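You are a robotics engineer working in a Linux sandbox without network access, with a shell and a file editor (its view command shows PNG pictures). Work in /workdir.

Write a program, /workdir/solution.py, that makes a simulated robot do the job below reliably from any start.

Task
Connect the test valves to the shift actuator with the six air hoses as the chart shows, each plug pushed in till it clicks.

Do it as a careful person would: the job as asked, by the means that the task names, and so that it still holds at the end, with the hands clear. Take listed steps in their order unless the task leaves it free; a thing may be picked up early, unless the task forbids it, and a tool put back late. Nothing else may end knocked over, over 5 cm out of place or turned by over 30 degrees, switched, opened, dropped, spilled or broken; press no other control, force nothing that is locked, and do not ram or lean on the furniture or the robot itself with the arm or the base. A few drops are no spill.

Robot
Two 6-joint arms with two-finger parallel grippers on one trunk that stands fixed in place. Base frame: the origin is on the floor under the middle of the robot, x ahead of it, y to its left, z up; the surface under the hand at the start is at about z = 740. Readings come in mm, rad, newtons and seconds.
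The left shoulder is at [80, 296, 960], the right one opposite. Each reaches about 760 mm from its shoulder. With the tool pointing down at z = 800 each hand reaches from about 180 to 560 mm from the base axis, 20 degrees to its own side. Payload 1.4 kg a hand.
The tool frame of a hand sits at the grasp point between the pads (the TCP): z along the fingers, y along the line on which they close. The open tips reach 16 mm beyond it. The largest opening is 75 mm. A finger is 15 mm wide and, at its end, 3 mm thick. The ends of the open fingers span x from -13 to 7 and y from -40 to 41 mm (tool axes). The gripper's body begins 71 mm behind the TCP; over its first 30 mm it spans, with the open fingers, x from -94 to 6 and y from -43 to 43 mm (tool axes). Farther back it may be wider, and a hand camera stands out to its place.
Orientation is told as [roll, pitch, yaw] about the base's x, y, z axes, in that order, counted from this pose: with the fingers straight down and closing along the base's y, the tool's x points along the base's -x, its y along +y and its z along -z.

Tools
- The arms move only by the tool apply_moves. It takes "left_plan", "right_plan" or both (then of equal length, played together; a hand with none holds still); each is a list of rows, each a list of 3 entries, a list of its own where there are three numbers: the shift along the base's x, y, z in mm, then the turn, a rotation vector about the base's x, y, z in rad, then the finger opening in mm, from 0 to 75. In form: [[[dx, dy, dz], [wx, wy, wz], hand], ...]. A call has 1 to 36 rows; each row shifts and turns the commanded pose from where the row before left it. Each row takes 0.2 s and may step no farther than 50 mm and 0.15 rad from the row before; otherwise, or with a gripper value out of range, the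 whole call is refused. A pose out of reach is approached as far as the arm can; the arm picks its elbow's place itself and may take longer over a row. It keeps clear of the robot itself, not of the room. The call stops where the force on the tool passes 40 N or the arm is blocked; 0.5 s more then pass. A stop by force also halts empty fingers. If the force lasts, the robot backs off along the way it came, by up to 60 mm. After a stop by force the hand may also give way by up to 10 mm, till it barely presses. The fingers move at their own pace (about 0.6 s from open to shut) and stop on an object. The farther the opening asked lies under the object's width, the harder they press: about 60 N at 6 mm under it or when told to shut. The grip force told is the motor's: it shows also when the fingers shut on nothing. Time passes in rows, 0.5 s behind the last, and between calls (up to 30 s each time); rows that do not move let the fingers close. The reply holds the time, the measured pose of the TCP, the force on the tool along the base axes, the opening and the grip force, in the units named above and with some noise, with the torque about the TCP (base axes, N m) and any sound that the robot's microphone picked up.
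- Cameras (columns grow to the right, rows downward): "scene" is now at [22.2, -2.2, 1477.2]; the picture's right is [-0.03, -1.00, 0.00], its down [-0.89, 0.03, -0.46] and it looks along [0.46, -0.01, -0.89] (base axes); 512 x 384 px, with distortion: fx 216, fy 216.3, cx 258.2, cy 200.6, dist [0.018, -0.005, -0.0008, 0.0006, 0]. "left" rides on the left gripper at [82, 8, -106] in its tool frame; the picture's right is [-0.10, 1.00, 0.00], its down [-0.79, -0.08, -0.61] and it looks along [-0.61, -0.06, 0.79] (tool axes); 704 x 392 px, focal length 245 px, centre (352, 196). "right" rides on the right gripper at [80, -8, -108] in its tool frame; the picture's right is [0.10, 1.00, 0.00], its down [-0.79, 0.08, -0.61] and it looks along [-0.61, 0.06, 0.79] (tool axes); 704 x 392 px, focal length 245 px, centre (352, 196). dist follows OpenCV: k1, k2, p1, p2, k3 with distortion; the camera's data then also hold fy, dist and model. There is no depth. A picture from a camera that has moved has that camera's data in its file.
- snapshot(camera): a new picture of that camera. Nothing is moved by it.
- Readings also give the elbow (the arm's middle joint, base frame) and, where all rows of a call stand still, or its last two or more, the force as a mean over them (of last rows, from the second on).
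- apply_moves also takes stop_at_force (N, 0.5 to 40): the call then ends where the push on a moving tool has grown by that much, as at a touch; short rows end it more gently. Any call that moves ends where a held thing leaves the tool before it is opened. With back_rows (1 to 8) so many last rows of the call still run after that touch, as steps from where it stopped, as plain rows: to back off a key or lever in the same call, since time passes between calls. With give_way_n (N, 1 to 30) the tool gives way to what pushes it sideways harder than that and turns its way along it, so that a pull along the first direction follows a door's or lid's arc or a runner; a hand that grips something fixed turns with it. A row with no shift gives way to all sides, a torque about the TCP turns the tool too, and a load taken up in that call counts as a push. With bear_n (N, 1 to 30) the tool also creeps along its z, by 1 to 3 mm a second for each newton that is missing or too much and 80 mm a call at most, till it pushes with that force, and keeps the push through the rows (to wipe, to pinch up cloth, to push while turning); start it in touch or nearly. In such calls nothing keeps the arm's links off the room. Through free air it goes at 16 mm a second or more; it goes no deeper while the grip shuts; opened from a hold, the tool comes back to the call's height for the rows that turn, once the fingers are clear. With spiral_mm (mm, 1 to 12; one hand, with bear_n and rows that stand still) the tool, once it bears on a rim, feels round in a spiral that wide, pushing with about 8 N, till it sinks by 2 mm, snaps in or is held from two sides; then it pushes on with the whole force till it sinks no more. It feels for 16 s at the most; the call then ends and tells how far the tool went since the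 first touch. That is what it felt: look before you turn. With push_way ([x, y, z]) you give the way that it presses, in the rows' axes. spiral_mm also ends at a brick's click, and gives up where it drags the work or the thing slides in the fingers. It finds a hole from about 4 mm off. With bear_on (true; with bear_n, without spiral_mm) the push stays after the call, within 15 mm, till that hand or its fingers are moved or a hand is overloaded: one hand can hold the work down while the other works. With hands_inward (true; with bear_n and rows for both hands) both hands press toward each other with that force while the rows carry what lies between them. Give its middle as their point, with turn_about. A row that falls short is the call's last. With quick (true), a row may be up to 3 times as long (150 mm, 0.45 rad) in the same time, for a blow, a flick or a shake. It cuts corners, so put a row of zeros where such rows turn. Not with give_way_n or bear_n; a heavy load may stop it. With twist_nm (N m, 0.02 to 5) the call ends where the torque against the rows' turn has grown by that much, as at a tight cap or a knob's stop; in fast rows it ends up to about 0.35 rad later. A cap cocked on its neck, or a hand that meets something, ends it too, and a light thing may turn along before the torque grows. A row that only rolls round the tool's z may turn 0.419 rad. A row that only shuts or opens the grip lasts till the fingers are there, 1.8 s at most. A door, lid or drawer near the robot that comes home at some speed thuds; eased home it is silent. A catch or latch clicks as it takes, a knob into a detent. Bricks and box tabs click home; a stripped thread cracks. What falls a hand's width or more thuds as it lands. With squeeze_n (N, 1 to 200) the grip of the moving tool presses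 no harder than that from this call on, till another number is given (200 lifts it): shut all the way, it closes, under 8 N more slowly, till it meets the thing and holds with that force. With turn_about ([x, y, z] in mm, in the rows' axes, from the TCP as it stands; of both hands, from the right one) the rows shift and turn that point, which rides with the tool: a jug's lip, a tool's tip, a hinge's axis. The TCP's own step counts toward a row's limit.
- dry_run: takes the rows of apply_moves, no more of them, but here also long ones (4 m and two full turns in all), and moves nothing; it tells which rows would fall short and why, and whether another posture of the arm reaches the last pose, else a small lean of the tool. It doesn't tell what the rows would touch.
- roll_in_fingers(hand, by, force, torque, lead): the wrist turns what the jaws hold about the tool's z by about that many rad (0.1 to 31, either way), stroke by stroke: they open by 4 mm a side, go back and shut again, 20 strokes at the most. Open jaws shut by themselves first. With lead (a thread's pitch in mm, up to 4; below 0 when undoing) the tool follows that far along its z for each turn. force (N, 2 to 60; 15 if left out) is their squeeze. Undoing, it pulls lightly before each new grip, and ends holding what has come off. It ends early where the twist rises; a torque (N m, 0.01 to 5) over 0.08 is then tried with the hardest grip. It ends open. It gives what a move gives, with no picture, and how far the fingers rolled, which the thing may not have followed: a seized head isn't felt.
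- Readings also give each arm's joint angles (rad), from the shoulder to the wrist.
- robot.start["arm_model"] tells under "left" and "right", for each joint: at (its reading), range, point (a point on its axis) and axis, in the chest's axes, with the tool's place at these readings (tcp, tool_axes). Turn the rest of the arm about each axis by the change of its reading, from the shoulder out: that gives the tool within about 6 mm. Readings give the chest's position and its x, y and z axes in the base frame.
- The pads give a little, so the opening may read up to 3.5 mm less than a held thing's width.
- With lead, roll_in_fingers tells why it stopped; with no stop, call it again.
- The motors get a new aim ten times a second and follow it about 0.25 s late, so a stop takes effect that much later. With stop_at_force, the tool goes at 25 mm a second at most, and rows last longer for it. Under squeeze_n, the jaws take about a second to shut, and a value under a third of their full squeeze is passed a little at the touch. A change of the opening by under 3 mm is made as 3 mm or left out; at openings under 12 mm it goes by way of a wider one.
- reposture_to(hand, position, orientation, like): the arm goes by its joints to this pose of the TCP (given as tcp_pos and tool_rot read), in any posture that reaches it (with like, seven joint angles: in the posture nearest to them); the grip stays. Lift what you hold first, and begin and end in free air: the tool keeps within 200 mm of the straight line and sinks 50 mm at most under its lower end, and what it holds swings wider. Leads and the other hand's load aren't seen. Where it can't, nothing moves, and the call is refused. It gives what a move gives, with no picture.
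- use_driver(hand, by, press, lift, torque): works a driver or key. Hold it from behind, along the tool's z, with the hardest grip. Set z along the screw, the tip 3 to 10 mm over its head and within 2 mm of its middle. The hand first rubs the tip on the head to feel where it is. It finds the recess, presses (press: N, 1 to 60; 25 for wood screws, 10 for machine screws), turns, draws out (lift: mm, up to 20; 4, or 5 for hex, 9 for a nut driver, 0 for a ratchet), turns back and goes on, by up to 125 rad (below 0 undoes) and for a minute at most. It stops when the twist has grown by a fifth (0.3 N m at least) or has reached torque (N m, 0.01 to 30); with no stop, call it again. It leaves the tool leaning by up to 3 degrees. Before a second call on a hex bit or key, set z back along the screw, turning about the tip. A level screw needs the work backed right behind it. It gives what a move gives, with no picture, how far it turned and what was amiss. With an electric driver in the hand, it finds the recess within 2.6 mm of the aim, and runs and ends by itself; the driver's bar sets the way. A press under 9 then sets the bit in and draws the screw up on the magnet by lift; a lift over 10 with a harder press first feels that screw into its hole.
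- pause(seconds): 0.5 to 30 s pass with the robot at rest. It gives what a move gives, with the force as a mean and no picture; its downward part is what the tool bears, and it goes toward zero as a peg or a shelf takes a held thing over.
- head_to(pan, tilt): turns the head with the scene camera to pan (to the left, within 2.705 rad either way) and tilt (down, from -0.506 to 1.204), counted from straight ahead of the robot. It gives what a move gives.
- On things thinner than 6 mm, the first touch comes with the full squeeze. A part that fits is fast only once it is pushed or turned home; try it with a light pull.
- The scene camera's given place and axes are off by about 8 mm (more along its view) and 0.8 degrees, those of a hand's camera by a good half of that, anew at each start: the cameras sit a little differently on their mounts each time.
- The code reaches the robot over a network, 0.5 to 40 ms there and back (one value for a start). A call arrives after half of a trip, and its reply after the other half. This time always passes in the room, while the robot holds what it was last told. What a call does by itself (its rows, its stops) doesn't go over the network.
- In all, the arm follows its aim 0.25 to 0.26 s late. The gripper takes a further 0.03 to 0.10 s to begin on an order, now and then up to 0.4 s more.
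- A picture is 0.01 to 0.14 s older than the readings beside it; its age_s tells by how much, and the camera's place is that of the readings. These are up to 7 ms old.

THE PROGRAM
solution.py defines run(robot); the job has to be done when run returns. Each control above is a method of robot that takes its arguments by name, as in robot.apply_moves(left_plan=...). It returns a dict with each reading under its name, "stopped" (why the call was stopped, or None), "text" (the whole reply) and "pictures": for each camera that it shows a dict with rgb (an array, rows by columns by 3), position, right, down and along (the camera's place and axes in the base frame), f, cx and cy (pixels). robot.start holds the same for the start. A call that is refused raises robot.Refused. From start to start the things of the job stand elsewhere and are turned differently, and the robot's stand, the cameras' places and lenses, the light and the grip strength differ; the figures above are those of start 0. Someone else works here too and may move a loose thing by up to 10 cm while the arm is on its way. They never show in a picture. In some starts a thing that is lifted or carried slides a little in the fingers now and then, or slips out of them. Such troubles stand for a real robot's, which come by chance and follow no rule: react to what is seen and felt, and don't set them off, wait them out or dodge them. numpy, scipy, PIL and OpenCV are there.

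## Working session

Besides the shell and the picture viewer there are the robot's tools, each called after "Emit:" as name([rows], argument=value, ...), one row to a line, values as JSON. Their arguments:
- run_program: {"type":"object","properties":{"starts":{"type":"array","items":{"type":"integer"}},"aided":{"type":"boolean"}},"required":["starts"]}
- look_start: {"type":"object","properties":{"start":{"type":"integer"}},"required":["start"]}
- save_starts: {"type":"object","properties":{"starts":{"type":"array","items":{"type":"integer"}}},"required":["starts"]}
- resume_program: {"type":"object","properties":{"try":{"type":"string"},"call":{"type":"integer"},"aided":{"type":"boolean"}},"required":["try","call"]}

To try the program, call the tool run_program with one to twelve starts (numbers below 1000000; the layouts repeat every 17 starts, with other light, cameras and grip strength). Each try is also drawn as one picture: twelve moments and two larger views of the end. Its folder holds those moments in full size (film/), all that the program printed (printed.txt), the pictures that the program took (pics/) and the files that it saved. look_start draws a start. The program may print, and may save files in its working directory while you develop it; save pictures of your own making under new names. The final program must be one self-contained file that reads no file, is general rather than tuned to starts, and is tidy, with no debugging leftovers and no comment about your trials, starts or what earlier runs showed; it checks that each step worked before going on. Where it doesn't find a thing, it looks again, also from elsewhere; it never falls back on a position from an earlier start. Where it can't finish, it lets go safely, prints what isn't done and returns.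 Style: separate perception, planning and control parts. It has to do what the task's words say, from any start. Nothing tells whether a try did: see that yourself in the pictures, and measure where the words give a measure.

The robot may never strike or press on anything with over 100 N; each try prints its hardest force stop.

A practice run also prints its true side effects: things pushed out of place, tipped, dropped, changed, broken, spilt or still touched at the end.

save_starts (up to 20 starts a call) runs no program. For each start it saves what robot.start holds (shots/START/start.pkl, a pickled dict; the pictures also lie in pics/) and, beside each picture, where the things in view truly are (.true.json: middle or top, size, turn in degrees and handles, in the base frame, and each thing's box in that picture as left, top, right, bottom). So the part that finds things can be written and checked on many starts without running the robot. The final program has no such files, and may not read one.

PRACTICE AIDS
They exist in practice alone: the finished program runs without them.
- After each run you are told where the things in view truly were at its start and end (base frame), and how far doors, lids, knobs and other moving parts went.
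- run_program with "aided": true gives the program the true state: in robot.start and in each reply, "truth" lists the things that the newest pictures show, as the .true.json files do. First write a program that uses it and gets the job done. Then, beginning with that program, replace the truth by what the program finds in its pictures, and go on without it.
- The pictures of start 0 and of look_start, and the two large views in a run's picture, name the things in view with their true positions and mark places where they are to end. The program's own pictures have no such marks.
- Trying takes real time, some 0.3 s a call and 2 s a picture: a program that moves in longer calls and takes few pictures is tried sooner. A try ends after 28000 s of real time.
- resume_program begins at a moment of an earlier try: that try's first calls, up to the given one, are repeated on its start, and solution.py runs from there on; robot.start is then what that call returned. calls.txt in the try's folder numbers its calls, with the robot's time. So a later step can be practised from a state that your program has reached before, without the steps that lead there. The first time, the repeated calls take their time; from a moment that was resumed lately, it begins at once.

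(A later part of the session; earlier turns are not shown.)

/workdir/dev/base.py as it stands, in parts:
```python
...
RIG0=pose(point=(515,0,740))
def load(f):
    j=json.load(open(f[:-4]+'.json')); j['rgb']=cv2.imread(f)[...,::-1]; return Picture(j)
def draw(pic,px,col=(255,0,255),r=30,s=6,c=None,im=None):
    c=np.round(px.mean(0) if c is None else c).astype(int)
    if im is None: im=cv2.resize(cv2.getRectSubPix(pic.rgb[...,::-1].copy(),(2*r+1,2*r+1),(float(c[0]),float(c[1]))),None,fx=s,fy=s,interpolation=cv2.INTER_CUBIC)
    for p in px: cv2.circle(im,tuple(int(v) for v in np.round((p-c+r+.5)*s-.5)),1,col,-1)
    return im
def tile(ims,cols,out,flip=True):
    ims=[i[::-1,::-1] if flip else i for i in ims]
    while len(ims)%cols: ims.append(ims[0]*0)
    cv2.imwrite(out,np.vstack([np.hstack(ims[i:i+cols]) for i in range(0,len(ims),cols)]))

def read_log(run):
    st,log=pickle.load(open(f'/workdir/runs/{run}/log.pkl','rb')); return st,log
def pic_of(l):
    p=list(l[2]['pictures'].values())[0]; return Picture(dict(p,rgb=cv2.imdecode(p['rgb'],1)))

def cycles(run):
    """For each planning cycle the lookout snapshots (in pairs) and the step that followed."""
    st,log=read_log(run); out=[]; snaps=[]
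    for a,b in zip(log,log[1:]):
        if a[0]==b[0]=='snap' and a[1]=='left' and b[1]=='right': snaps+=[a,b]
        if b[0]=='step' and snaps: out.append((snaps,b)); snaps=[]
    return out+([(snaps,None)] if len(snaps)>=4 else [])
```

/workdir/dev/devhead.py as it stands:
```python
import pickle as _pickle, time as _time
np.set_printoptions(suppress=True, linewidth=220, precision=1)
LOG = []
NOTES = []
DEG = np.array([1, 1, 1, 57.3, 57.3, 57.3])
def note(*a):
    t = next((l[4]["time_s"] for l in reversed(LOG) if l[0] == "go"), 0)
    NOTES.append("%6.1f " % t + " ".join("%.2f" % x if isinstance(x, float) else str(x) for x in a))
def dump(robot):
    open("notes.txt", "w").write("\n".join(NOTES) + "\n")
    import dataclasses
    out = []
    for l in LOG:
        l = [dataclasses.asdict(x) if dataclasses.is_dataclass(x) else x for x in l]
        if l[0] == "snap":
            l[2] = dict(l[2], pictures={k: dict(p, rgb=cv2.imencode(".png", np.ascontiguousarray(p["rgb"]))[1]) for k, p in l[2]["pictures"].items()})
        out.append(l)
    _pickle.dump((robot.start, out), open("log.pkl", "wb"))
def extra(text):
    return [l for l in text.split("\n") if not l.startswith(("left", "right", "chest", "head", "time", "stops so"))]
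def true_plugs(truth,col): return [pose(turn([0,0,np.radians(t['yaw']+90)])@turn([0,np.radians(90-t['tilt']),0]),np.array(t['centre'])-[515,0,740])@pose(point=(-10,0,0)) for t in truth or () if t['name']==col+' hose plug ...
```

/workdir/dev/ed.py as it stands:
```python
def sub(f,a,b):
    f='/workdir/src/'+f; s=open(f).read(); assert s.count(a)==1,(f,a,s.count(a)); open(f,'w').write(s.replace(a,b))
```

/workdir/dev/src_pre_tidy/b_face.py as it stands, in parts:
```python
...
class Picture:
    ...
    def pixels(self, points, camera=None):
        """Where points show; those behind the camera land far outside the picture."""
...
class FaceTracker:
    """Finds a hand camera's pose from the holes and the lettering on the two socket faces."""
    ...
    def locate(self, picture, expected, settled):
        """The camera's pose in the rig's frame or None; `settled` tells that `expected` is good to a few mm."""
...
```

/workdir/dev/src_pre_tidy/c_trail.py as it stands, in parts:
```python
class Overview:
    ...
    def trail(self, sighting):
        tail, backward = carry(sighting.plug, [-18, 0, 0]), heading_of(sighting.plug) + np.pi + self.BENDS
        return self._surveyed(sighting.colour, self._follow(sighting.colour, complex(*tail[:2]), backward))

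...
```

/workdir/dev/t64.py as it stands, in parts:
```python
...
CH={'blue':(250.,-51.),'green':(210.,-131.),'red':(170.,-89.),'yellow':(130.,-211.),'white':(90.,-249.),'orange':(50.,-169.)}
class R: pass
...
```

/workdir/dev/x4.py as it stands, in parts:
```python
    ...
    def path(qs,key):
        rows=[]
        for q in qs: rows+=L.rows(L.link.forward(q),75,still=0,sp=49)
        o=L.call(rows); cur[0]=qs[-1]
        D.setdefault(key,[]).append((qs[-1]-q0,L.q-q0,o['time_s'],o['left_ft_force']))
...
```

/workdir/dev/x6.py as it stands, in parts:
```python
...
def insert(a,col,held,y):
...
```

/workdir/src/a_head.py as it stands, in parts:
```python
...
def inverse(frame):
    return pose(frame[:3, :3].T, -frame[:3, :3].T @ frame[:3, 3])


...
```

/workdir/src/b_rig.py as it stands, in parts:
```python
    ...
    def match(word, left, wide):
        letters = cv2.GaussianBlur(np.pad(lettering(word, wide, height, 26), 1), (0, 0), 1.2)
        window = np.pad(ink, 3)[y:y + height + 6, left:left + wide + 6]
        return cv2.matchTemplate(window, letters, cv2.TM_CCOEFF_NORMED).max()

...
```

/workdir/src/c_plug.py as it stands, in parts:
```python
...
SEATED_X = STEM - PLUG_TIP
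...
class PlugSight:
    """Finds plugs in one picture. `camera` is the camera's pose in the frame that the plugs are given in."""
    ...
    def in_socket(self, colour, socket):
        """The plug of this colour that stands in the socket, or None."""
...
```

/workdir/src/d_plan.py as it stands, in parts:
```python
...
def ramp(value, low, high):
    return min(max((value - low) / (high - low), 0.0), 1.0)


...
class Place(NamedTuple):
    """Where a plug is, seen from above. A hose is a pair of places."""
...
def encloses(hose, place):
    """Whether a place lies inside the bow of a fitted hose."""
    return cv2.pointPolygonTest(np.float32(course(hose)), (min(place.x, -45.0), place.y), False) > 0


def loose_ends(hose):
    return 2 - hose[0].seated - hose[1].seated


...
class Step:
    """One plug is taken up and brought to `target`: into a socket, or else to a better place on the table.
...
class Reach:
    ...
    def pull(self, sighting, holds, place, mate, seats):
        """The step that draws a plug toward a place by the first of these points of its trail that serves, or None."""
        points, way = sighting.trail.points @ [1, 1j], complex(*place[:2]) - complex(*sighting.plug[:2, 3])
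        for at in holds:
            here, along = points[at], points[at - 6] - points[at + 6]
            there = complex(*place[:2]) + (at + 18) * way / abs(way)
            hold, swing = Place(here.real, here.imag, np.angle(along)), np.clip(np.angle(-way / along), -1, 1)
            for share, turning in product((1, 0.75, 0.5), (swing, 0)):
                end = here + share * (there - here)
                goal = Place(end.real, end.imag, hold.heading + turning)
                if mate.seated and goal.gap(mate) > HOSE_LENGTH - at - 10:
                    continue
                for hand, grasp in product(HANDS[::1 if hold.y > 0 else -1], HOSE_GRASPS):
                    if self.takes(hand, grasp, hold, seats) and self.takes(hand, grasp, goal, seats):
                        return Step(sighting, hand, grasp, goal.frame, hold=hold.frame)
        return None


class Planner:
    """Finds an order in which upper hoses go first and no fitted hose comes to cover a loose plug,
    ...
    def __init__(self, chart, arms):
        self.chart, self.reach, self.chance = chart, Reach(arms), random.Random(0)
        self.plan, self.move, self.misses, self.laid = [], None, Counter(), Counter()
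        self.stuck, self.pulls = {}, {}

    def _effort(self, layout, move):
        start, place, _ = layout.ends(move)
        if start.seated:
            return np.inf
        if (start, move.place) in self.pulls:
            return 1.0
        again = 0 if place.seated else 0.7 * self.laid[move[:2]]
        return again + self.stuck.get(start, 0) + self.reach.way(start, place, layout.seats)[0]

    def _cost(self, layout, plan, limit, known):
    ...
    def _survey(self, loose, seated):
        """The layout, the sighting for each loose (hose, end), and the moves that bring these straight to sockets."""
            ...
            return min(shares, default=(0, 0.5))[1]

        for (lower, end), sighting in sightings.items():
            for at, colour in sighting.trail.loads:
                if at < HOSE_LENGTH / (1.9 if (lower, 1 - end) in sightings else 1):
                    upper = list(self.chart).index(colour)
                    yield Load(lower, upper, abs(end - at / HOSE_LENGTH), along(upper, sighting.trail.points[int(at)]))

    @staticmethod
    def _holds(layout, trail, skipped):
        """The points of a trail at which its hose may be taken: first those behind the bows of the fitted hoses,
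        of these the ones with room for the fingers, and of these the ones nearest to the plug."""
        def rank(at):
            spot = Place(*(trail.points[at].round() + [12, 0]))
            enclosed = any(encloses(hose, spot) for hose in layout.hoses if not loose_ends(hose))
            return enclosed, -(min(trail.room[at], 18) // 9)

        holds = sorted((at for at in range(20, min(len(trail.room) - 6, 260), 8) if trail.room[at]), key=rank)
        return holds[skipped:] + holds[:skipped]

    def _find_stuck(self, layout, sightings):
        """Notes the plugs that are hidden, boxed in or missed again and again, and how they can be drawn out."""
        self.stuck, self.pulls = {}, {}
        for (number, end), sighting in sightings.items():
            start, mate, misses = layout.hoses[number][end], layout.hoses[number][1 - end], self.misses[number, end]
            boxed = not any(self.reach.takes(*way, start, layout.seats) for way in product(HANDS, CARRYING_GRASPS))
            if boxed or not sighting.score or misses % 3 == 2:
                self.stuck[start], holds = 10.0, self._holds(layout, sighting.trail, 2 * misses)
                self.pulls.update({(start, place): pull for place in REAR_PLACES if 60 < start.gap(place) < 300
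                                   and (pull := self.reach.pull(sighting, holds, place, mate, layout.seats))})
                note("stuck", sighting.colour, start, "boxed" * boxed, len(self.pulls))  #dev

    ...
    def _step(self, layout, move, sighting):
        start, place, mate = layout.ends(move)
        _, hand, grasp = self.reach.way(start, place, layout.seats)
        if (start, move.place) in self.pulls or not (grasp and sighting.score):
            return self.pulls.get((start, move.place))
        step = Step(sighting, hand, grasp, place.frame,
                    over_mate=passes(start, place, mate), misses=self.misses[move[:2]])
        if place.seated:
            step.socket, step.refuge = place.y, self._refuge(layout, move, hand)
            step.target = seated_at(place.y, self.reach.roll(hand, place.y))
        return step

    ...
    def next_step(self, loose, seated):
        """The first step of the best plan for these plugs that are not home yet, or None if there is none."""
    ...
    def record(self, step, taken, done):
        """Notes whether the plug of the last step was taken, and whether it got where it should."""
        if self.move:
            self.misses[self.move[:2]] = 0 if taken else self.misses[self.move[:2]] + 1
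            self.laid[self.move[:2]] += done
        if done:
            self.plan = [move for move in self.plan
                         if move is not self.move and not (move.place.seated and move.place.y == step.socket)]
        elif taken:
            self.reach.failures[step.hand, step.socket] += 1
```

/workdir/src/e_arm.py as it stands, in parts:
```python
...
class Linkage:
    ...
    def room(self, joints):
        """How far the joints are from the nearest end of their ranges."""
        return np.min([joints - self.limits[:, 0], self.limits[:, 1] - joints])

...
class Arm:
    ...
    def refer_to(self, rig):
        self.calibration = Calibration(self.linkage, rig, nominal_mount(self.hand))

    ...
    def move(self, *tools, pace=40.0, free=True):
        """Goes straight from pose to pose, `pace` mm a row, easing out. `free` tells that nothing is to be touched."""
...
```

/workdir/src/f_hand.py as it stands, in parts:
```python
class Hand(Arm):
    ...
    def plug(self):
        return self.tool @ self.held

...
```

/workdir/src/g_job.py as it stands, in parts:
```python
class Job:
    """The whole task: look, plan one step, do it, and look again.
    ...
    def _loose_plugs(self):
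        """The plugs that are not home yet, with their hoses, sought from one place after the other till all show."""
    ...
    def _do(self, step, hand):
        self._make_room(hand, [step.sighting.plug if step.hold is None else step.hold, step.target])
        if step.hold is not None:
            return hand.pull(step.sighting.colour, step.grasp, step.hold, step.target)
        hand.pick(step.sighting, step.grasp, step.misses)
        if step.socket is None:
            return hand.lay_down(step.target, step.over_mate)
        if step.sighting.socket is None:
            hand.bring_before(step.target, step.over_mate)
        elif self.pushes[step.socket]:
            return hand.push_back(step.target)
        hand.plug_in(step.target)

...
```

```bash
cd /workdir; d=$(ls -d runs/04*_start682 | tail -1); echo $d; grep -v " look \| home " $d/notes.txt | cut -c1-330
```

```text
runs/042_start682
   0.0 rig 0.77 503.00 4.00 -0.01
 343.0 white 0 8.55 15.91
 343.0 white 1 14.29 18.57
 343.0 white 2 15.52 16.71
 343.0 white 3 14.30 18.10
 343.0 white 4 2.63 14.53
 343.0 white 5 8.55 -1139.24
 343.0 chart 0.59 {'blue': (250.0, -51.0), 'green': (210.0, -131.0), 'red': (170.0, -89.0), 'yellow': (130.0, -211.0), 'white': (90.0, -249.0), 'orange': (50.0, -169.0)}
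 350.8 white 0 8.31 -1134.64
 350.8 white 1 14.25 -1134.99
 350.8 white 2 15.24 -1130.56
 350.8 white 3 14.20 -1137.34
 350.8 white 4 2.39 -1140.35
 350.8 white 5 8.31 -1137.29
 350.8 chart 0.00 None
 358.7 white 0 8.19 -1139.32
 358.7 white 1 14.08 -1139.02
 358.7 white 2 14.95 -1139.12
 358.7 white 3 13.93 -1138.89
 358.7 white 4 3.74 -1139.12
 358.7 white 5 8.19 -1139.32
 358.7 chart 0.00 None
 366.6 white 0 14.73 -1138.11
 366.6 white 1 18.16 -1139.26
 366.6 white 2 18.30 -1138.58
 366.6 white 3 17.55 -1138.98
 366.6 white 4 10.27 -1139.94
 366.6 white 5 14.73 -1138.56
 366.6 chart 0.00 None
 374.3 white 0 8.73 22.55
 374.3 white 1 13.95 20.34
 374.3 white 2 15.88 19.06
 374.3 white 3 14.51 22.37
 374.3 white 4 3.08 19.15
 374.3 white 5 8.73 -1137.78
 374.3 chart 0.63 {'blue': (250.0, -51.0), 'green': (210.0, -131.0), 'red': (170.0, -89.0), 'yellow': (130.0, -211.0), 'white': (90.0, -249.0), 'orange': (50.0, -169.0)}
 387.2 seeded [-249.0, -211.0, -131.0, 90.0, 250.0]
 397.7 loose [('orange', [-126, -281], -5, 0.88, None), ('green', [-102, -28], 7, 0.82, None), ('red', [-55, 355], 3, 0.81, None), ('yellow', [-47, -67], 0, 0.77, None), ('red', [-55, 275], 0, 0.69, None), ('orange', [-120, -202], -7, 0.65, None), ('blue', [-39, 110], 66, 0.52, None), ('yellow', [-83, -218], 145, 0.5, None)]
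 397.7 stuck blue Place(x=-39.0, y=110.0, heading=np.float64(1.15), seated=False) boxed 9
 397.7 plan 20.36 Br_0 Ol-169 Gl~130 Gl210 Br-51 Or50 Yl130 Rr170 Rl-89 | b<w0.8/0.5 g<w0.9/0.5 y<w0.1/0.5 y<w1.0/0.5 y<o0.1/0.5
 397.7 STEP left blue [-38.9 110.3] None [-204.5  -23.9] (0.0, 0.0, True) PULL [-48.6  74.1]
 423.9 TROUBLE the hose is no longer where it was
 441.5 loose [('orange', [-127, -281], -5, 0.86, None), ('green', [-102, -28], 7, 0.83, None), ('red', [-56, 354], 3, 0.81, None), ('red', [-55, 275], 0, 0.71, None), ('yellow', [-47, -67], 0, 0.69, None), ('orange', [-120, -202], -7, 0.65, None), ('blue', [-39, 109], 69, 0.56, None)]
 441.5 stuck blue Place(x=-39.0, y=109.0, heading=np.float64(1.21), seated=False) boxed 9
 441.5 plan 17.15 Br_0 Gl~130 Gl210 Yl130 Br-51 Rr170 Rl-89 Ol-169 Or50 | b<w0.8/0.5 g<w0.9/0.5 y<w0.1/0.5 y<w1.0/0.5
 441.5 STEP left blue [-38.6 109. ] None [-204.7  -23.7] (0.0, 0.0, True) PULL [-49.1  72.8]
 461.1 TROUBLE the hose is no longer where it was
 478.9 loose [('orange', [-126, -280], -6, 0.84, None), ('green', [-102, -28], 7, 0.83, None), ('red', [-55, 355], 2, 0.82, None), ('yellow', [-47, -67], -1, 0.7, None), ('red', [-55, 275], 0, 0.7, None), ('orange', [-120, -201], -7, 0.66, None), ('blue', [-38, 110], 68, 0.53, None)]
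 478.9 stuck blue Place(x=-38.0, y=110.0, heading=np.float64(1.19), seated=False) boxed 9
 478.9 plan 17.05 Br_0 Gl~130 Gl210 Yl130 Br-51 Rr170 Rl-89 Ol-169 Or50 | b<w0.8/0.5 g<w0.9/0.5 y<w0.1/0.5 y<w1.0/0.5
 478.9 STEP left blue [-38.1 110.1] None [-204.6  -23.8] (0.0, 0.0, True) PULL [-49.3  74.1]
 495.4 TROUBLE the hose is no longer where it was
 512.9 loose [('green', [-102, -28], 6, 0.84, None), ('orange', [-126, -281], -6, 0.81, None), ('red', [-55, 354], 3, 0.81, None), ('red', [-56, 275], 0, 0.71, None), ('yellow', [-47, -67], 0, 0.68, None), ('orange', [-120, -201], -7, 0.66, None), ('blue', [-38, 110], 68, 0.51, None)]
 512.9 stuck blue Place(x=-38.0, y=110.0, heading=np.float64(1.19), seated=False) boxed 9
 512.9 plan 17.05 Br_0 Gl~130 Gl210 Yl130 Br-51 Rr170 Rl-89 Ol-169 Or50 | b<w0.8/0.5 g<w0.9/0.5 y<w0.1/0.5 y<w1.0/0.5
 512.9 STEP left blue [-37.9 110. ] None [-204.6  -23.8] (0.0, 0.0, True) PULL [-49.7  74.1]
 531.3 TROUBLE the hose is no longer where it was
```

```bash
cd /workdir && cat > dev/t77.py <<'E'
exec(open('/workdir/dev/t64.py').read().split("if __name__")[0])
run='042_start682'
C=cycles(run); print(len(C),[len(c[0]) for c in C])
st,log=read_log(run); r=R(); r.start=st; j=Job(r); j.chart=CH
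for h in j.hands.values(): h.refer_to(RIG0)
j.seated={-249.0, -211.0, -131.0, 90.0, 250.0}
snaps=C[1][0]; S=[PlugSight(pic_of(l),l[6]) for l in snaps]
pairs=iter([S[i:i+2] for i in range(0,len(S),2)]+[[]]*5)
j._sights=lambda lookout: next(pairs)
L=j._loose_plugs()
b=[s for s in L if s.colour=='blue'][0]
print(len(b.trail.points), b.trail.loads); print([(a,b.trail.points[a].round().astype(int).tolist(),int(b.trail.room[a])) for a in range(0,len(b.trail.points),8)])
P=Planner(CH,j.hands); lay,sg,d=P._survey(L,j.seated)
print(P._holds(lay,b.trail,0))
ims=[]
for s in (S[0],S[2],S[3]):
    im=s.picture.rgb[...,::-1].copy(); pts=np.c_[b.trail.points,np.full(len(b.trail.points),3)][::8]
    px=s.picture.pixels(pts,s.camera); c=s.picture.pixels(np.array([[-90,110,0.]]),s.camera)[0]
    ims.append(draw(s.picture,px,r=90,s=3,c=c))
tile(ims,3,'v/m.png')
E
python dev/t77.py
```

```text
5 [8, 4, 4, 4, 4]
424 [(80.5, 'white')]
[(0, [-45, 92], 25), (8, [-45, 84], 17), (16, [-48, 77], 11), (24, [-51, 69], 6), (32, [-55, 62], 3), (40, [-59, 55], 4), (48, [-63, 48], 3), (56, [-67, 42], 3), (64, [-73, 36], 3), (72, [-79, 31], 2), (80, [-86, 28], 0), (88, [-94, 27], 3), (96, [-102, 26], 9), (104, [-110, 28], 17), (112, [-118, 30], 25), (120, [-125, 34], 33), (128, [-131, 38], 41), (136, [-138, 43], 48), (144, [-145, 47], 56), (152, [-151, 52], 63), (160, [-158, 57], 71), (168, [-163, 62], 79), (176, [-168, 69], 87), (184, [-173, 75], 95), (192, [-175, 83], 100), (200, [-176, 91], 105), (208, [-176, 99], 101), (216, [-175, 107], 95), (224, [-174, 115], 90), (232, [-174, 123], 83), (240, [-174, 131], 75), (248, [-172, 138], 67), (256, [-168, 145], 60), (264, [-163, 151], 54), (272, [-158, 157], 50), (280, [-152, 163], 47), (288, [-146, 168], 43), (296, [-140, 174], 37), (304, [-133, 178], 31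), (312, [-126, 182], 26), (320, [-120, 186], 22), (328, [-113, 191], 22), (336, [-107, 195], 24), (344, [-101, 201], 29), (352, [-95, 206], 35), (360, [-89, 212], 42), (368, [-83, 217], 49), (376, [-77, 221], 48), (384, [-70, 226], 41), (392, [-63, 231], 35), (400, [-56, 234], 31), (408, [-49, 237], 28), (416, [-42, 241], 26)]
[108, 116, 124, 132, 140, 148, 156, 164, 172, 180, 188, 196, 204, 212, 220, 228, 236, 244, 252, 20, 100, 28, 36, 44, 52, 60, 68, 92]
```

View /workdir/v/m.png

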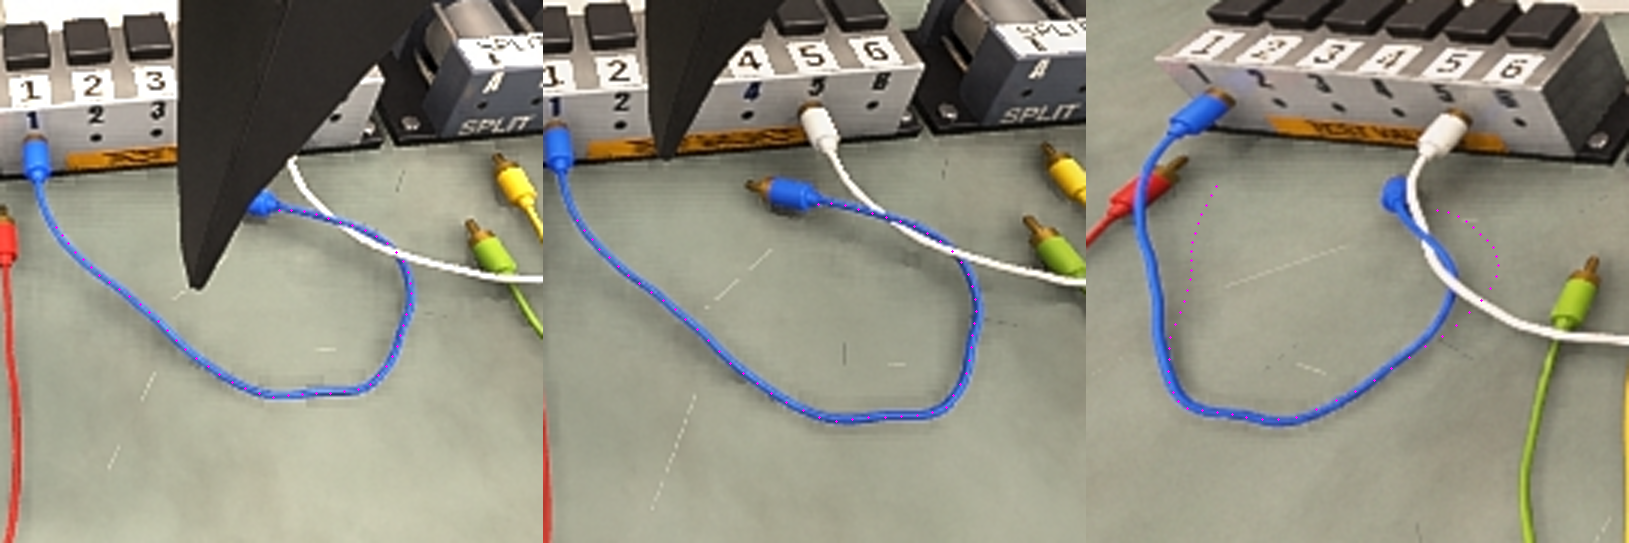

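```bash
cd /workdir && cat dev/t71.py; cat > dev/t78.py <<'E'
exec(open('/workdir/dev/base.py').read())
CH={'blue':(250.,-51.),'green':(210.,-131.),'red':(170.,-89.),'yellow':(130.,-211.),'white':(90.,-249.)}
import re
rows=[]
for run in sorted(glob.glob('runs/039_*'))+sorted(glob.glob('runs/038_*')):
    run=run[5:]
    st,log=read_log(run)
    last=max(i for i,l in enumerate(log) if l[0]=='step')
    snaps=[l for l in log[last:] if l[0]=='snap']
    snaps=[l for l in snaps if l[6][2,3]<260 and l[6][0,3]<-150][:4]
    if len(snaps)<2: print(run,'few'); continue
    S=[PlugSight(pic_of(l),l[6]) for l in snaps]
    truth=[t for l in snaps for t in (l[2].get('truth') or [])]
    for c,ys in CH.items():
        for y in ys:
            g=[SEATED_X-s.plug[0,3] for k in S if (s:=k.in_socket(c,y))]
            tp=[p for p in true_plugs(truth,c) if abs(p[1,3]-y)<5 and p[2,3]>30]
            if g and tp: rows.append((run,c,y,SEATED_X-tp[0][0,3],np.median(g),np.round(g,1)))
a=np.array([(r[3],r[4]) for r in rows]); fl=a[:,0]<0.6
print(len(a),'flush: err mean %.2f sd %.2f'%(a[fl,1].mean(),a[fl,1].std()),np.percentile(a[fl,1],[50,90,95,99,100]).round(2).tolist(), 'true',np.percentile(a[fl,0],[50,90,100]).round(2).tolist())
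for r in rows:
    if r[3]>=0.6 or r[4]>0.7: print(r[:3],'true %.2f meas %.2f'%r[3:5],r[5])
E
python dev/t78.py
```

```text
# t71.py RUN... : history of the true depth of each fitted plug, with sounds
exec(open('/workdir/dev/base.py').read())
CH={'blue':(250.,-51.),'green':(210.,-131.),'red':(170.,-89.),'yellow':(130.,-211.),'white':(90.,-249.),'orange':(50.,-169.)}
for run in sys.argv[1:]:
    st,log=read_log(run); H={}; T=0; snd=[]
    for l in log:
        if l[0]=='go':
            T=l[4]['time_s']
            snd+=[(int(T),x[:40]) for x in l[4]['text'].split('\n') if 'heard' in x and 'snap' not in x]
        if l[0]=='snap':
            for t in l[2].get('truth') or ():
                c=t['name'].split()[0]
                if t['name'].endswith('hose plug') and 777<t['centre'][2]<783 and t['centre'][0]>499:
                    for y in CH[c]:
                        if abs(t['centre'][1]-y)<3:
                            h=H.setdefault(int(y),[]); x=round(t['centre'][0],1)
                            if not h or h[-1][1]!=x: h.append((int(T),x))
    print(run,snd)
    for y,h in H.items():
        if len(h)>2 or h[-1][1]<508: print('  ',y,' '.join('%d:%g'%a for a in h[-16:]))
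128 flush: err mean 0.92 sd 2.32 [0.25, 3.95, 5.02, 10.23, 11.48] true [-0.0, 0.0, 0.0]
('039_start376', 'blue', -51.0) true -0.00 meas 2.34 [4.5 3.5 1.2 0.2]
('039_start376', 'green', -131.0) true -0.01 meas 3.96 [5.6 7.3 2.3 1.3]
('039_start376', 'red', -89.0) true -0.00 meas 3.24 [4.3 6.8 2.1 1.1]
('039_start376', 'yellow', -211.0) true -0.00 meas 4.70 [6.4 8.5 3.  2.3]
('039_start376', 'white', -249.0) true 2.00 meas 8.08 [8.1]
('039_start377', 'blue', 250.0) true -0.00 meas 11.48 [11.5]
('039_start377', 'green', 210.0) true -0.00 meas 4.77 [4.8]
('039_start377', 'red', -89.0) true 26.00 meas 17.23 [ 5.9 19.9 17.2]
('039_start377', 'yellow', -211.0) true -0.00 meas 0.70 [0.8 0.7 0.7]
('039_start379', 'blue', 250.0) true -0.00 meas 2.97 [3.]
('039_start379', 'green', 210.0) true -0.00 meas 3.64 [3.6]
('039_start379', 'red', 170.0) true -0.00 meas 4.24 [4.2]
('039_start379', 'red', -89.0) true 21.00 meas 12.98 [13.  17.4  8.8]
('039_start379', 'yellow', -211.0) true 1.00 meas 1.06 [1.1 1.  1.1]
('039_start379', 'white', 90.0) true -0.00 meas 0.74 [0.8 0.7 0.7]
('039_start382', 'red', -89.0) true 31.96 meas 17.81 [16.5 19.1]
('039_start388', 'blue', 250.0) true -0.00 meas 3.93 [3.9]
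('039_start388', 'red', -89.0) true 29.00 meas 16.52 [10.9 16.7 16.5]
('039_start388', 'yellow', -211.0) true -0.00 meas 0.89 [1.1 0.7 0.9]
('039_start388', 'white', -249.0) true 1.00 meas 0.66 [0.7]
('039_start491', 'yellow', -211.0) true -0.01 meas 1.99 [2.]
('039_start491', 'white', -249.0) true 1.00 meas 1.01 [ 0.7  1.3  8.2 -2.8]
('039_start508', 'blue', -51.0) true 0.00 meas 4.47 [3.6 5.3 1.5 5.3]
('039_start508', 'red', -89.0) true -0.01 meas 3.11 [4.2 2. ]
('039_start525', 'yellow', -211.0) true -0.00 meas 7.23 [7.2]
('039_start525', 'white', -249.0) true -0.00 meas 10.27 [10.3]
('038_start359', 'green', 210.0) true 2.00 meas 1.77 [1.7 1.8]
('038_start359', 'yellow', 130.0) true 1.00 meas -0.77 [-0.6 -0.9]
('038_start359', 'white', 90.0) true 1.00 meas 1.17 [1.  1.4]
('038_start362', 'blue', -51.0) true 13.73 meas 15.40 [14.3 16.5]
('038_start362', 'green', -131.0) true -0.00 meas 0.89 [0.6 0.4 1.2 1.3]
('038_start362', 'yellow', 130.0) true 1.00 meas 0.08 [-0.  -0.2  0.2  0.3]
('038_start362', 'yellow', -211.0) true -0.00 meas 0.84 [0.7 0.4 1.1 1. ]
('038_start363', 'blue', 250.0) true -0.00 meas 8.32 [8.3]
('038_start363', 'red', -89.0) true 29.00 meas 13.58 [10.2 17. ]
('038_start363', 'white', -249.0) true -0.00 meas 1.16 [1.4 0.9]
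('038_start364', 'red', -89.0) true 28.00 meas 14.11 [10.8 17.9 14.1]
('038_start364', 'yellow', -211.0) true -0.00 meas 0.99 [1. 1. 1.]
('038_start370', 'yellow', -211.0) true -0.00 meas 5.05 [7.6 2.5]
('038_start370', 'white', -249.0) true -0.01 meas 2.88 [ 7.8 -2.1]
('038_start373', 'blue', 250.0) true 0.00 meas 6.68 [6.7]
('038_start373', 'red', -89.0) true 32.00 meas 15.44 [16.7 14.2]
('038_start373', 'yellow', 130.0) true 1.00 meas 0.57 [0.6]
('038_start373', 'yellow', -211.0) true -0.00 meas 0.76 [0.6 1. ]
('038_start423', 'red', -89.0) true 21.00 meas 17.26 [ 9.4 16.4 18.5 18.1]
('038_start423', 'white', 90.0) true 2.00 meas 1.37 [1.4 1.3 1.4 1.4]
('038_start440', 'blue', -51.0) true 2.00 meas 1.49 [1.3 1.3 1.7 2.1]
('038_start440', 'green', -131.0) true -0.00 meas 0.94 [0.9 0.9 0.9 1.1]
('038_start440', 'red', -89.0) true 27.00 meas 19.22 [13.7 19.2 20.5]
('038_start440', 'white', -249.0) true 1.00 meas 1.15 [1.1 1.2 1.2]
('038_start474', 'blue', 250.0) true 0.99 meas -0.35 [  8.5 -11.   -0.4]
('038_start474', 'blue', -51.0) true 0.99 meas -0.13 [ 1.2 -0.7 -0.1]
('038_start474', 'white', 90.0) true 1.00 meas -1.54 [-1.5 -3.   0.6]
```

```bash
cd /workdir && cat src/b_face.py | sed -n 1,75p; grep -n "def locate" -A32 src/b_face.py
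```

```text
# ======================================================================================
# Perception
# ======================================================================================

class Picture:
    """A camera picture with the pose of its camera (x right, y down, z along the view)."""

    def __init__(self, data):
        self.rgb = np.ascontiguousarray(data["rgb"][..., :3])
        self.gray = cv2.cvtColor(self.rgb, cv2.COLOR_RGB2GRAY).astype(np.float32)
        self.focal = np.array([data["f"], data.get("fy", data["f"])])
        self.centre = np.array([data["cx"], data["cy"]]) - 0.5
        self.radial = np.array(data.get("dist", (0, 0)), float)[:2]
        axes = np.array([data["right"], data["down"], data["along"]], float).T
        self.camera = pose(Rotation.from_matrix(axes).as_matrix(), data["position"])

    def pixels(self, points, camera=None):
        """Where points show; those behind the camera land far outside the picture."""
        local = carry(inverse(self.camera if camera is None else camera), points)
        flat = local[..., :2] / np.maximum(local[..., 2:], 1e-3)
        if self.radial.any():
            square = np.minimum((flat ** 2).sum(-1, keepdims=True), 3.0)
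            flat = flat * (1 + self.radial[0] * square + self.radial[1] * square ** 2)
        return flat * self.focal + self.centre

    def rays(self, pixels):
        """Directions of view in the camera's axes, for a lens without distortion."""
        flat = (np.asarray(pixels, float) - self.centre) / self.focal
        return np.concatenate([flat, np.ones_like(flat[..., :1])], -1)

    def holds(self, pixels, margin=0):
        height, width = self.gray.shape
        return ((pixels > margin) & (pixels < [width - 1 - margin, height - 1 - margin])).all(-1)


def sample(image, pixels, outside=0.0):
    at = np.clip(pixels, -1e4, 1e4).astype(np.float32)
    return cv2.remap(image, at[..., 0], at[..., 1], cv2.INTER_LINEAR, borderValue=(outside,) * 4)


def hsv_of(rgb):
    """Hue in degrees from -60 (purple) on, saturation and value."""
    hue, saturation, value = cv2.split(cv2.cvtColor(np.float32(rgb) / 255, cv2.COLOR_RGB2HSV))
    return (hue + 60) % 360 - 60, saturation, value


def lettering(text, width, height, stroke):
    """The text as an ink map that just fills width by height pixels."""
    sheet = np.zeros((200, 120 * len(text) + 100), np.uint8)
    cv2.putText(sheet, text, (30, 150), cv2.FONT_HERSHEY_SIMPLEX, 4, 255, stroke, cv2.LINE_AA)
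    x, y, w, h = cv2.boundingRect(sheet)
    return cv2.resize(sheet[y:y + h, x:x + w], (width, height), interpolation=cv2.INTER_AREA) / np.float32(255)


def peak_offset(before, at, after):
    return 0.5 * (before - after) / min(before - 2 * at + after, -1e-9)


@dataclass
class FaceFix:
    """A camera's pose in the rig's frame, as found from the socket faces."""
    camera: np.ndarray
    information: np.ndarray
    marks: int
    score: float


class FaceTracker:
    """Finds a hand camera's pose from the holes and the lettering on the two socket faces."""

    SCALE, LEFT, TOP = 2.0, 320.0, 92.0
    WORDS = (("TEST", 203.2, 162.3, 13.0, 24.7), ("VALVES", 157.6, 96.8, 13.0, 24.7),
             ("SPLIT", -44.3, -95.6, 12.6, 25.8), ("GEAR", -124.2, -175.7, 12.6, 25.8),
             ("RANGE", -204.6, -255.4, 14.0, 24.4))
180:    def locate(self, picture, expected, settled):
181-        """The camera's pose in the rig's frame or None; `settled` tells that `expected` is good to a few mm."""
182-        spread = np.repeat([4.0, 0.015] if settled else [12.0, 0.06], 3)
183-        guesses = self._guesses(picture, expected, *((12, 3) if settled else (50, 8)))
184-        fixes = [self._grow(picture, expected, spread, guess, y) for guess, y in guesses]
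185-        best = max(filter(None, fixes), key=lambda fix: fix.score, default=None)
186-        return best if best and best.marks >= (8 if settled else 14) else None
187-
188-
189-FINGER_END = np.array([10.0, 38.5, 14.5])
190-
191-
192-def nominal_mount(hand):
193-    """The hand camera's pose in the tool frame, as built."""
194-    place = np.array([80.0, 8.0 * SIDE[hand], -108.0])
195-    along, right = unit(-place), unit([-0.1 * SIDE[hand], 1, 0])
196-    return pose(np.array([right, np.cross(along, right), along]).T, place)
197-
198-
199-def find_mount(hand, pictures):
200-    """The hand camera's pose in the tool frame, from the wide open fingers, which stay dark in all pictures."""
201-    zoom, top, left = 4, 105, 235
202-    brightest = np.max([picture.gray for picture in pictures], 0)[top:top + 115, left:left + 234]
203-    brightest = cv2.resize(brightest, None, fx=zoom, fy=zoom, interpolation=cv2.INTER_CUBIC)
204-    dark = np.percentile(brightest, 4)
205-    blobs, _ = ndimage.label(brightest < dark + 0.4 * (np.median(brightest[:30 * zoom]) - dark))
206-    ends = []
207-    for roots in np.array_split(blobs[-1], 2):
208-        if not roots.any():
209-            return None
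210-        rows, columns = np.nonzero(blobs == np.bincount(roots[roots > 0]).argmax())
211-        end = rows < rows.min() + 2.5 * zoom
212-        ends.append((np.array([columns[end].mean(), rows[end].mean()]) + 0.5) / zoom - 0.5 + [left, top])
```

```bash
cd /workdir && cat > dev/t79.py <<'E'
exec(open('/workdir/dev/base.py').read())
CH={'blue':(250.,-51.),'green':(210.,-131.),'red':(170.,-89.),'yellow':(130.,-211.),'white':(90.,-249.),'orange':(50.,-169.)}
T=FaceTracker()
for run in sys.argv[1:]:
    fs=sorted(glob.glob(run+'/pics/*t.png')); S=[]
    fs=fs[-8:]
    for f in fs:
        p=load(f); e=inverse(RIG0)@p.camera
        if not(170<e[2,3]<235 and e[0,3]<-215): continue
        fix=T.locate(p,e,False)
        if fix: fix=T.locate(p,fix.camera,True) or fix; S.append(PlugSight(p,fix.camera))
    S=S[-4:]
    out=[]
    for c,ys in CH.items():
        for y in ys:
            g=[SEATED_X-s.plug[0,3] for k in S if (s:=k.in_socket(c,y))]
            out.append('%s%d:%s'%(c[0],y,'%.2f'%np.median(g) if g else '-'))
    print(run[-3:],len(S),' '.join(out))
E
python dev/t79.py runs/040_start68[013-8]
```

```text
680 0 b250:- b-51:- g210:- g-131:- r170:- r-89:- y130:- y-211:- w90:- w-249:- o50:- o-169:-
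681 1 b250:-0.39 b-51:0.15 g210:0.09 g-131:0.40 r170:0.13 r-89:0.57 y130:-0.17 y-211:1.51 w90:-0.21 w-249:-0.08 o50:0.39 o-169:0.68
683 1 b250:-0.30 b-51:-0.32 g210:-0.25 g-131:0.09 r170:-0.43 r-89:-0.12 y130:-0.07 y-211:0.69 w90:-0.33 w-249:0.15 o50:0.34 o-169:0.34
684 1 b250:-0.94 b-51:-0.21 g210:0.66 g-131:0.34 r170:-0.53 r-89:-0.24 y130:0.08 y-211:0.77 w90:-0.31 w-249:0.10 o50:0.58 o-169:1.04
685 1 b250:-0.62 b-51:-0.50 g210:-4.16 g-131:0.19 r170:-0.49 r-89:0.18 y130:-0.07 y-211:0.63 w90:0.34 w-249:-0.21 o50:-0.04 o-169:0.46
686 0 b250:- b-51:- g210:- g-131:- r170:- r-89:- y130:- y-211:- w90:- w-249:- o50:- o-169:-
687 0 b250:- b-51:- g210:- g-131:- r170:- r-89:- y130:- y-211:- w90:- w-249:- o50:- o-169:-
688 1 b250:-1.23 b-51:-1.73 g210:-2.59 g-131:0.32 r170:-0.09 r-89:-0.22 y130:-0.54 y-211:0.40 w90:-0.45 w-249:0.15 o50:-0.52 o-169:0.06
```

```bash
cd /workdir && python - <<'E'
import cv2,numpy as np,glob,json,os
d='runs/040_start682/pics/'
fs=sorted(glob.glob(d+'*left.png'))
sel=[]
for f in fs:
    j=json.load(open(f[:-4]+'.json')); p=j['position']; n=int(os.path.basename(f)[:3])
    if n<212 and p[2]>1060 and abs(p[1]-278)<14 and n>30: sel.append(f)
print([os.path.basename(f)[:3] for f in sel])
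ims=[]
for f in sel[:6]:
    im=cv2.imread(f)[::-1,::-1][150:392,300:704].copy(); im=cv2.resize(im,None,fx=1.3,fy=1.3,interpolation=cv2.INTER_CUBIC); cv2.putText(im,os.path.basename(f),(5,20),0,0.7,(0,255,255),2); ims.append(im)
while len(ims)%3: ims.append(ims[0]*0)
cv2.imwrite('v/m.png',np.vstack([np.hstack(ims[i:i+3]) for i in range(0,len(ims),3)]))
E
grep -h "plan \|STEP\|TROUBLE" runs/039_start376/notes.txt | cut -c1-200 | head -24
```

```text
['051', '084', '117', '145', '175', '208']
  70.0 plan 17.49 Gr~-110 Wr90 Bl250 Gl210 Yr-211 Gr-131 Yl130 Ol-169 Or50 Wl-249 Br-51 Rr170 Rl-89 | b<w0.6/0.4 y<g0.5/0.7 w<b0.3/0.7
  70.0 STEP right green [-118.7 -100. ] None [ -58. -110.] (0.55, 0.0, False) 
 126.6 plan 18.03 Bl250 Wl90 Gl210 Yr-211 Gr-131 Yl130 Ol-169 Or50 Wr-249 Br-51 Rr170 Rl-89 | b<w0.6/0.4 y<g0.6/0.6 w<b0.3/0.7
 126.6 STEP left blue [-102.3  212.4] 250.00 [-17. 250.] (0.55, 0, False) 
 176.7 plan 15.65 Wl90 Gl210 Yr-211 Gr-131 Yl130 Ol-169 Or50 Wr-249 Br-51 Rr170 Rl-89 | b<w0.7/0.3 y<g0.6/0.6 w<b0.2/0.8
 176.7 STEP left white [-90.9  90.7] 90.00 [-17.  90.] (0.55, 0, False) 
 229.8 plan 19.10 Wr-249 Gl210 Yr-211 Gr-131 Br-51 Yl130 Ol-169 Or50 Rr170 Rl-89 | b<w0.6/0.4 y<g0.6/0.6 w<b0.3/0.8
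 229.8 STEP right white [-86.1  16.5] -249.00 [ -17. -249.] (0.55, 0, False) 
 301.2 plan 18.84 Br_0 Gl210 Yr-211 Gr-131 Yl130 Br-51 Rr170 Rl-89 Ol-169 Or50 | b<w0.8/0.5 g<w0.9/0.5 y<g0.6/0.6 y<w0.1/0.5 y<w0.9/0.5
 301.2 STEP left blue [-38.9 113.2] None [-210.4  -29.4] (0.0, 0.0, True) PULL [-54.8  72.1]
 322.9 TROUBLE the hose is no longer where it was
 340.8 plan 20.84 Br~170 Gl~130 Yr-211 Gr-131 Br-51 Gl210 Rr170 Yl130 Rl-89 Ol-169 Or50 | b<w0.8/0.5 g<w0.9/0.5 y<g0.6/0.6 y<w0.1/0.5 y<w0.9/0.5
 340.8 STEP left blue [-37.2 112.5] None [-58. 170.] (0.0, 0.5, False) 
 368.6 TROUBLE something is in the fingers' way
 379.3 plan 20.31 Br_0 Gl210 Yr-211 Gr-131 Yl130 Br-51 Rr170 Rl-89 Ol-169 Or50 | b<w0.8/0.5 g<w0.9/0.5 y<g0.6/0.6 y<w0.1/0.5 y<w0.9/0.5
 379.3 STEP left blue [-49.7 119.7] None [-202.5  -26.2] (0.0, 0.0, True) PULL [-54.5  82.8]
 398.5 TROUBLE the hose is no longer where it was
 415.4 plan 15.47 Gl210 Yr-211 Gr-131 Br-51 Rr170 Yl130 Rl-89 Ol-169 Or50 | b<w0.8/0.5 g<w0.9/0.5 y<g0.6/0.6 y<w0.1/0.5 y<w0.9/0.5
 415.4 STEP left green [-104.2  -27.3] 210.00 [-17. 210.] (0.55, 0, False) 
 442.7 TROUBLE the hose is caught and would tear
 499.0 plan 14.88 Yr-211 Br_0 Gr-131 Gl210 Yl130 Br-51 Ol-169 Rr170 Rl-89 Or50 | y<g0.1/0.9
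 499.0 STEP right yellow [ -50.5 -146.6] -211.00 [ -17. -211.] (0.55, 0, False) 
 598.8 plan 19.35 Gr_60 Gl210 Br_0 Yl130 Gr-131 Br-51 Ol-169 Rr170 Rl-89 Or50 | b<w0.8/0.5 y<g0.1/0.9 o<y0.1/0.7
 598.8 STEP right green [ -56.2 -101.9] None [-175.   60.] (0.55, 0.0, False) 
```

View /workdir/v/m.png

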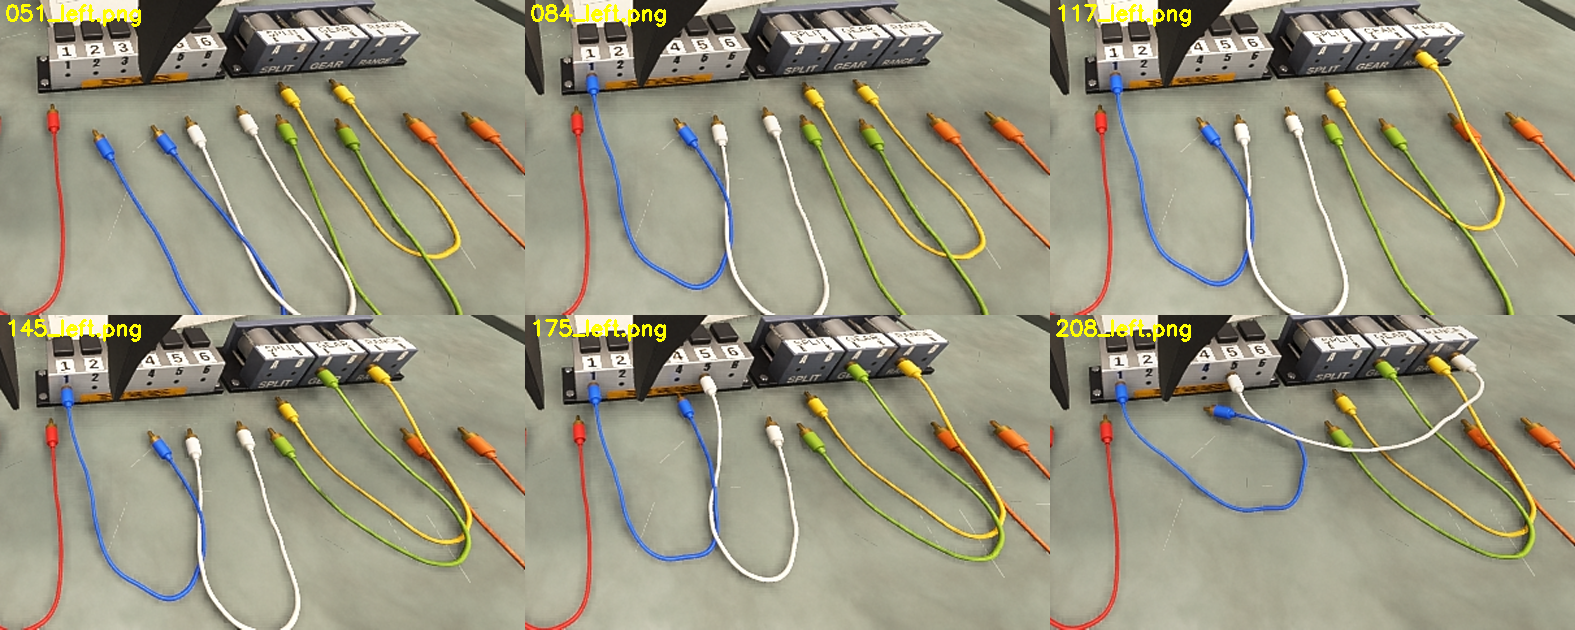

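```bash
cd /workdir && python - <<'E'
import glob,re,os
for d in sorted(glob.glob('runs/03*_start*')):
    s=int(d.split('start')[1])
    if s%17 in (2,) and os.path.exists(d+'/notes.txt'):
        t=open(d+'/notes.txt').read()
        bl=t.split(' STEP ')[1:]
        out=[]
        for b in bl:
            m=re.match(r'(\w+) (\w+) \[\s*(\S+)\s+(\S+?)\s*\] (\S+) \[\s*(\S+)\s+(\S+?)\s*\](.*)',b.split('\n')[0])
            out.append('%s(%d)%s%s'%(m[2][0].upper(),float(m[4]),('>%d'%float(m[5])) if m[5]!='None' else ('P' if 'PULL' in m[8] else '~')+'%d,%d'%(float(m[6]),float(m[7])),'!' if 'TROUBLE' in b else ''))
        print(d[5:],len(bl),open(d+'/printed.txt').read().strip()[-30:],'\n   ',' '.join(out))
E
```

```text
038_start359 18 All six hoses are connected. 
    W(15)>90 B(211)>250 G(-27)~-175,120 G(-100)~-58,10 Y(-146)>-211 Y(-66)~-175,0 Y(-5)~-58,-50 G(8)>-131 G(115)~-58,10 W(94)>-249 G(11)>210 Y(-47)>130 B(160)>-51! B(156)>-51 R(274)>170 R(354)>-89 O(-202)>-169 O(-282)>50
039_start376 26 All six hoses are connected. 
    G(-100)~-58,-110 B(212)>250 W(90)>90 W(16)>-249 B(113)P-210,-29! B(112)~-58,170! B(119)P-202,-26! G(-27)>210! Y(-146)>-211 G(-101)~-175,60! B(108)P-227,-33! G(55)>210 Y(-66)>130! Y(90)>130! Y(96)~-58,-170! R(274)>170 Y(88)P-243,-64 Y(-1)>130 O(-202)>-169 B(120)P-177,1 R(354)>-89 B(19)>-51! G(245)>-131 B(-31)>-51 O(-280)>50 W(-249)>-249
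```

```bash
cd /workdir && cp -r src dev/src_040 && cat dev/ed.py && python - <<'E'
import sys; sys.path.insert(0,'dev')
from ed import sub
f='src/d_plan.py'
sub(f,'''        """The step that draws a plug toward a place by the first of these points of its trail that serves, or None."""
        points, way = sighting.trail.points @ [1, 1j], complex(*place[:2]) - complex(*sighting.plug[:2, 3])
        for at in holds:
''','''        """How awkward it is to draw a plug toward a place by the first of these holds that serves, and that step."""
        points, way = sighting.trail.points @ [1, 1j], complex(*place[:2]) - complex(*sighting.plug[:2, 3])
        for awkwardness, at in holds:
''')
sub(f,'''                        return Step(sighting, hand, grasp, goal.frame, hold=hold.frame)
''','''                        return awkwardness + 1 - share, Step(sighting, hand, grasp, goal.frame, hold=hold.frame)
''')
sub(f,'''        self.stuck, self.pulls = {}, {}

    def _effort''','''        self.stuck, self.pulls, self.tried_holds = {}, {}, []

    def _effort''')
sub(f,'''            return 1.0
        again''','''            return 0.5 + self.pulls[start, move.place][0]
        again''')
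sub(f,'''    @staticmethod
    def _holds(layout, trail, skipped):
        """The points of a trail at which its hose may be taken: first those behind the bows of the fitted hoses,
        of these the ones with room for the fingers, and of these the ones nearest to the plug."""
        def rank(at):
            spot = Place(*(trail.points[at].round() + [12, 0]))
            enclosed = any(encloses(hose, spot) for hose in layout.hoses if not loose_ends(hose))
            return enclosed, -(min(trail.room[at], 18) // 9)

        holds = sorted((at for at in range(20, min(len(trail.room) - 6, 260), 8) if trail.room[at]), key=rank)
        return holds[skipped:] + holds[:skipped]
''','''    def _holds(self, layout, trail):
        """How awkward it is to take a hose at the points of its trail, and these points. The first ones lie behind
        the bows of the fitted hoses, have room for the fingers, have not been tried yet and are near to the plug."""
        def awkwardness(at):
            spot = Place(*(trail.points[at].round() + [12, 0]))
            enclosed = any(encloses(hose, spot) for hose in layout.hoses if not loose_ends(hose))
            tries = sum(math.dist(trail.points[at], hold[:2, 3]) < 20 for hold in self.tried_holds)
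            return 3 * (enclosed + ramp(trail.room[at], 18, 4) + tries) + at / 300

        return sorted((awkwardness(at), at) for at in range(20, min(len(trail.room) - 6, 260), 8) if trail.room[at])
''')
sub(f,'''self._holds(layout, sighting.trail, 2 * misses)''','''self._holds(layout, sighting.trail)''')
sub(f,'''        if (start, move.place) in self.pulls or not (grasp and sighting.score):
            return self.pulls.get((start, move.place))
''','''        if (start, move.place) in self.pulls:
            return self.pulls[start, move.place][1]
        if not (grasp and sighting.score):
            return None
''')
sub(f,'''        if self.move:
            self.misses''','''        if step.hold is not None:
            self.tried_holds.append(step.hold)
        if self.move:
            self.misses''')
E
cat >> dev/t77.py <<'E'
for k in range(6):
    NOTES.clear(); s=P.next_step(L,j.seated); print(NOTES[-1][7:]); print('   ',s.hand,s.sighting.colour,s.socket,s.target[:2,3],s.hold is not None and s.hold[:2,3],s.grasp); P.record(s,False,False)
E
sed -i 's/print(P._holds(lay,b.trail,0))/print([(round(float(a),1),b) for a,b in P._holds(lay,b.trail)])/' dev/t77.py; python dev/t77.py | tail -13
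```

```text
def sub(f,a,b):
    f='/workdir/src/'+f; s=open(f).read(); assert s.count(a)==1,(f,a,s.count(a)); open(f,'w').write(s.replace(a,b))
5 [8, 4, 4, 4, 4]
424 [(80.5, 'white')]
[(0, [-45, 92], 25), (8, [-45, 84], 17), (16, [-48, 77], 11), (24, [-51, 69], 6), (32, [-55, 62], 3), (40, [-59, 55], 4), (48, [-63, 48], 3), (56, [-67, 42], 3), (64, [-73, 36], 3), (72, [-79, 31], 2), (80, [-86, 28], 0), (88, [-94, 27], 3), (96, [-102, 26], 9), (104, [-110, 28], 17), (112, [-118, 30], 25), (120, [-125, 34], 33), (128, [-131, 38], 41), (136, [-138, 43], 48), (144, [-145, 47], 56), (152, [-151, 52], 63), (160, [-158, 57], 71), (168, [-163, 62], 79), (176, [-168, 69], 87), (184, [-173, 75], 95), (192, [-175, 83], 100), (200, [-176, 91], 105), (208, [-176, 99], 101), (216, [-175, 107], 95), (224, [-174, 115], 90), (232, [-174, 123], 83), (240, [-174, 131], 75), (248, [-172, 138], 67), (256, [-168, 145], 60), (264, [-163, 151], 54), (272, [-158, 157], 50), (280, [-152, 163], 47), (288, [-146, 168], 43), (296, [-140, 174], 37), (304, [-133, 178], 31), (312, [-126, 182], 26), (320, [-120, 186], 22), (328, [-113, 191], 22), (336, [-107, 195], 24), (344, [-101, 201], 29), (352, [-95, 206], 35), (360, [-89, 212], 42), (368, [-83, 217], 49), (376, [-77, 221], 48), (384, [-70, 226], 41), (392, [-63, 231], 35), (400, [-56, 234], 31), (408, [-49, 237], 28), (416, [-42, 241], 26)]Traceback (most recent call last):
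  File "<stdin>", line 4, in <module>
  File "/workdir/dev/ed.py", line 2, in sub
    f='/workdir/src/'+f; s=open(f).read(); assert s.count(a)==1,(f,a,s.count(a)); open(f,'w').write(s.replace(a,b))
                           ~~~~^^^
FileNotFoundError: [Errno 2] No such file or directory: '/workdir/src/src/d_plan.py'
Traceback (most recent call last):
  File "/workdir/dev/t77.py", line 14, in <module>
    print([(round(float(a),1),b) for a,b in P._holds(lay,b.trail)])
                                            ~~~~~~~~^^^^^^^^^^^^^
TypeError: Planner._holds() missing 1 required positional argument: 'skipped'
```

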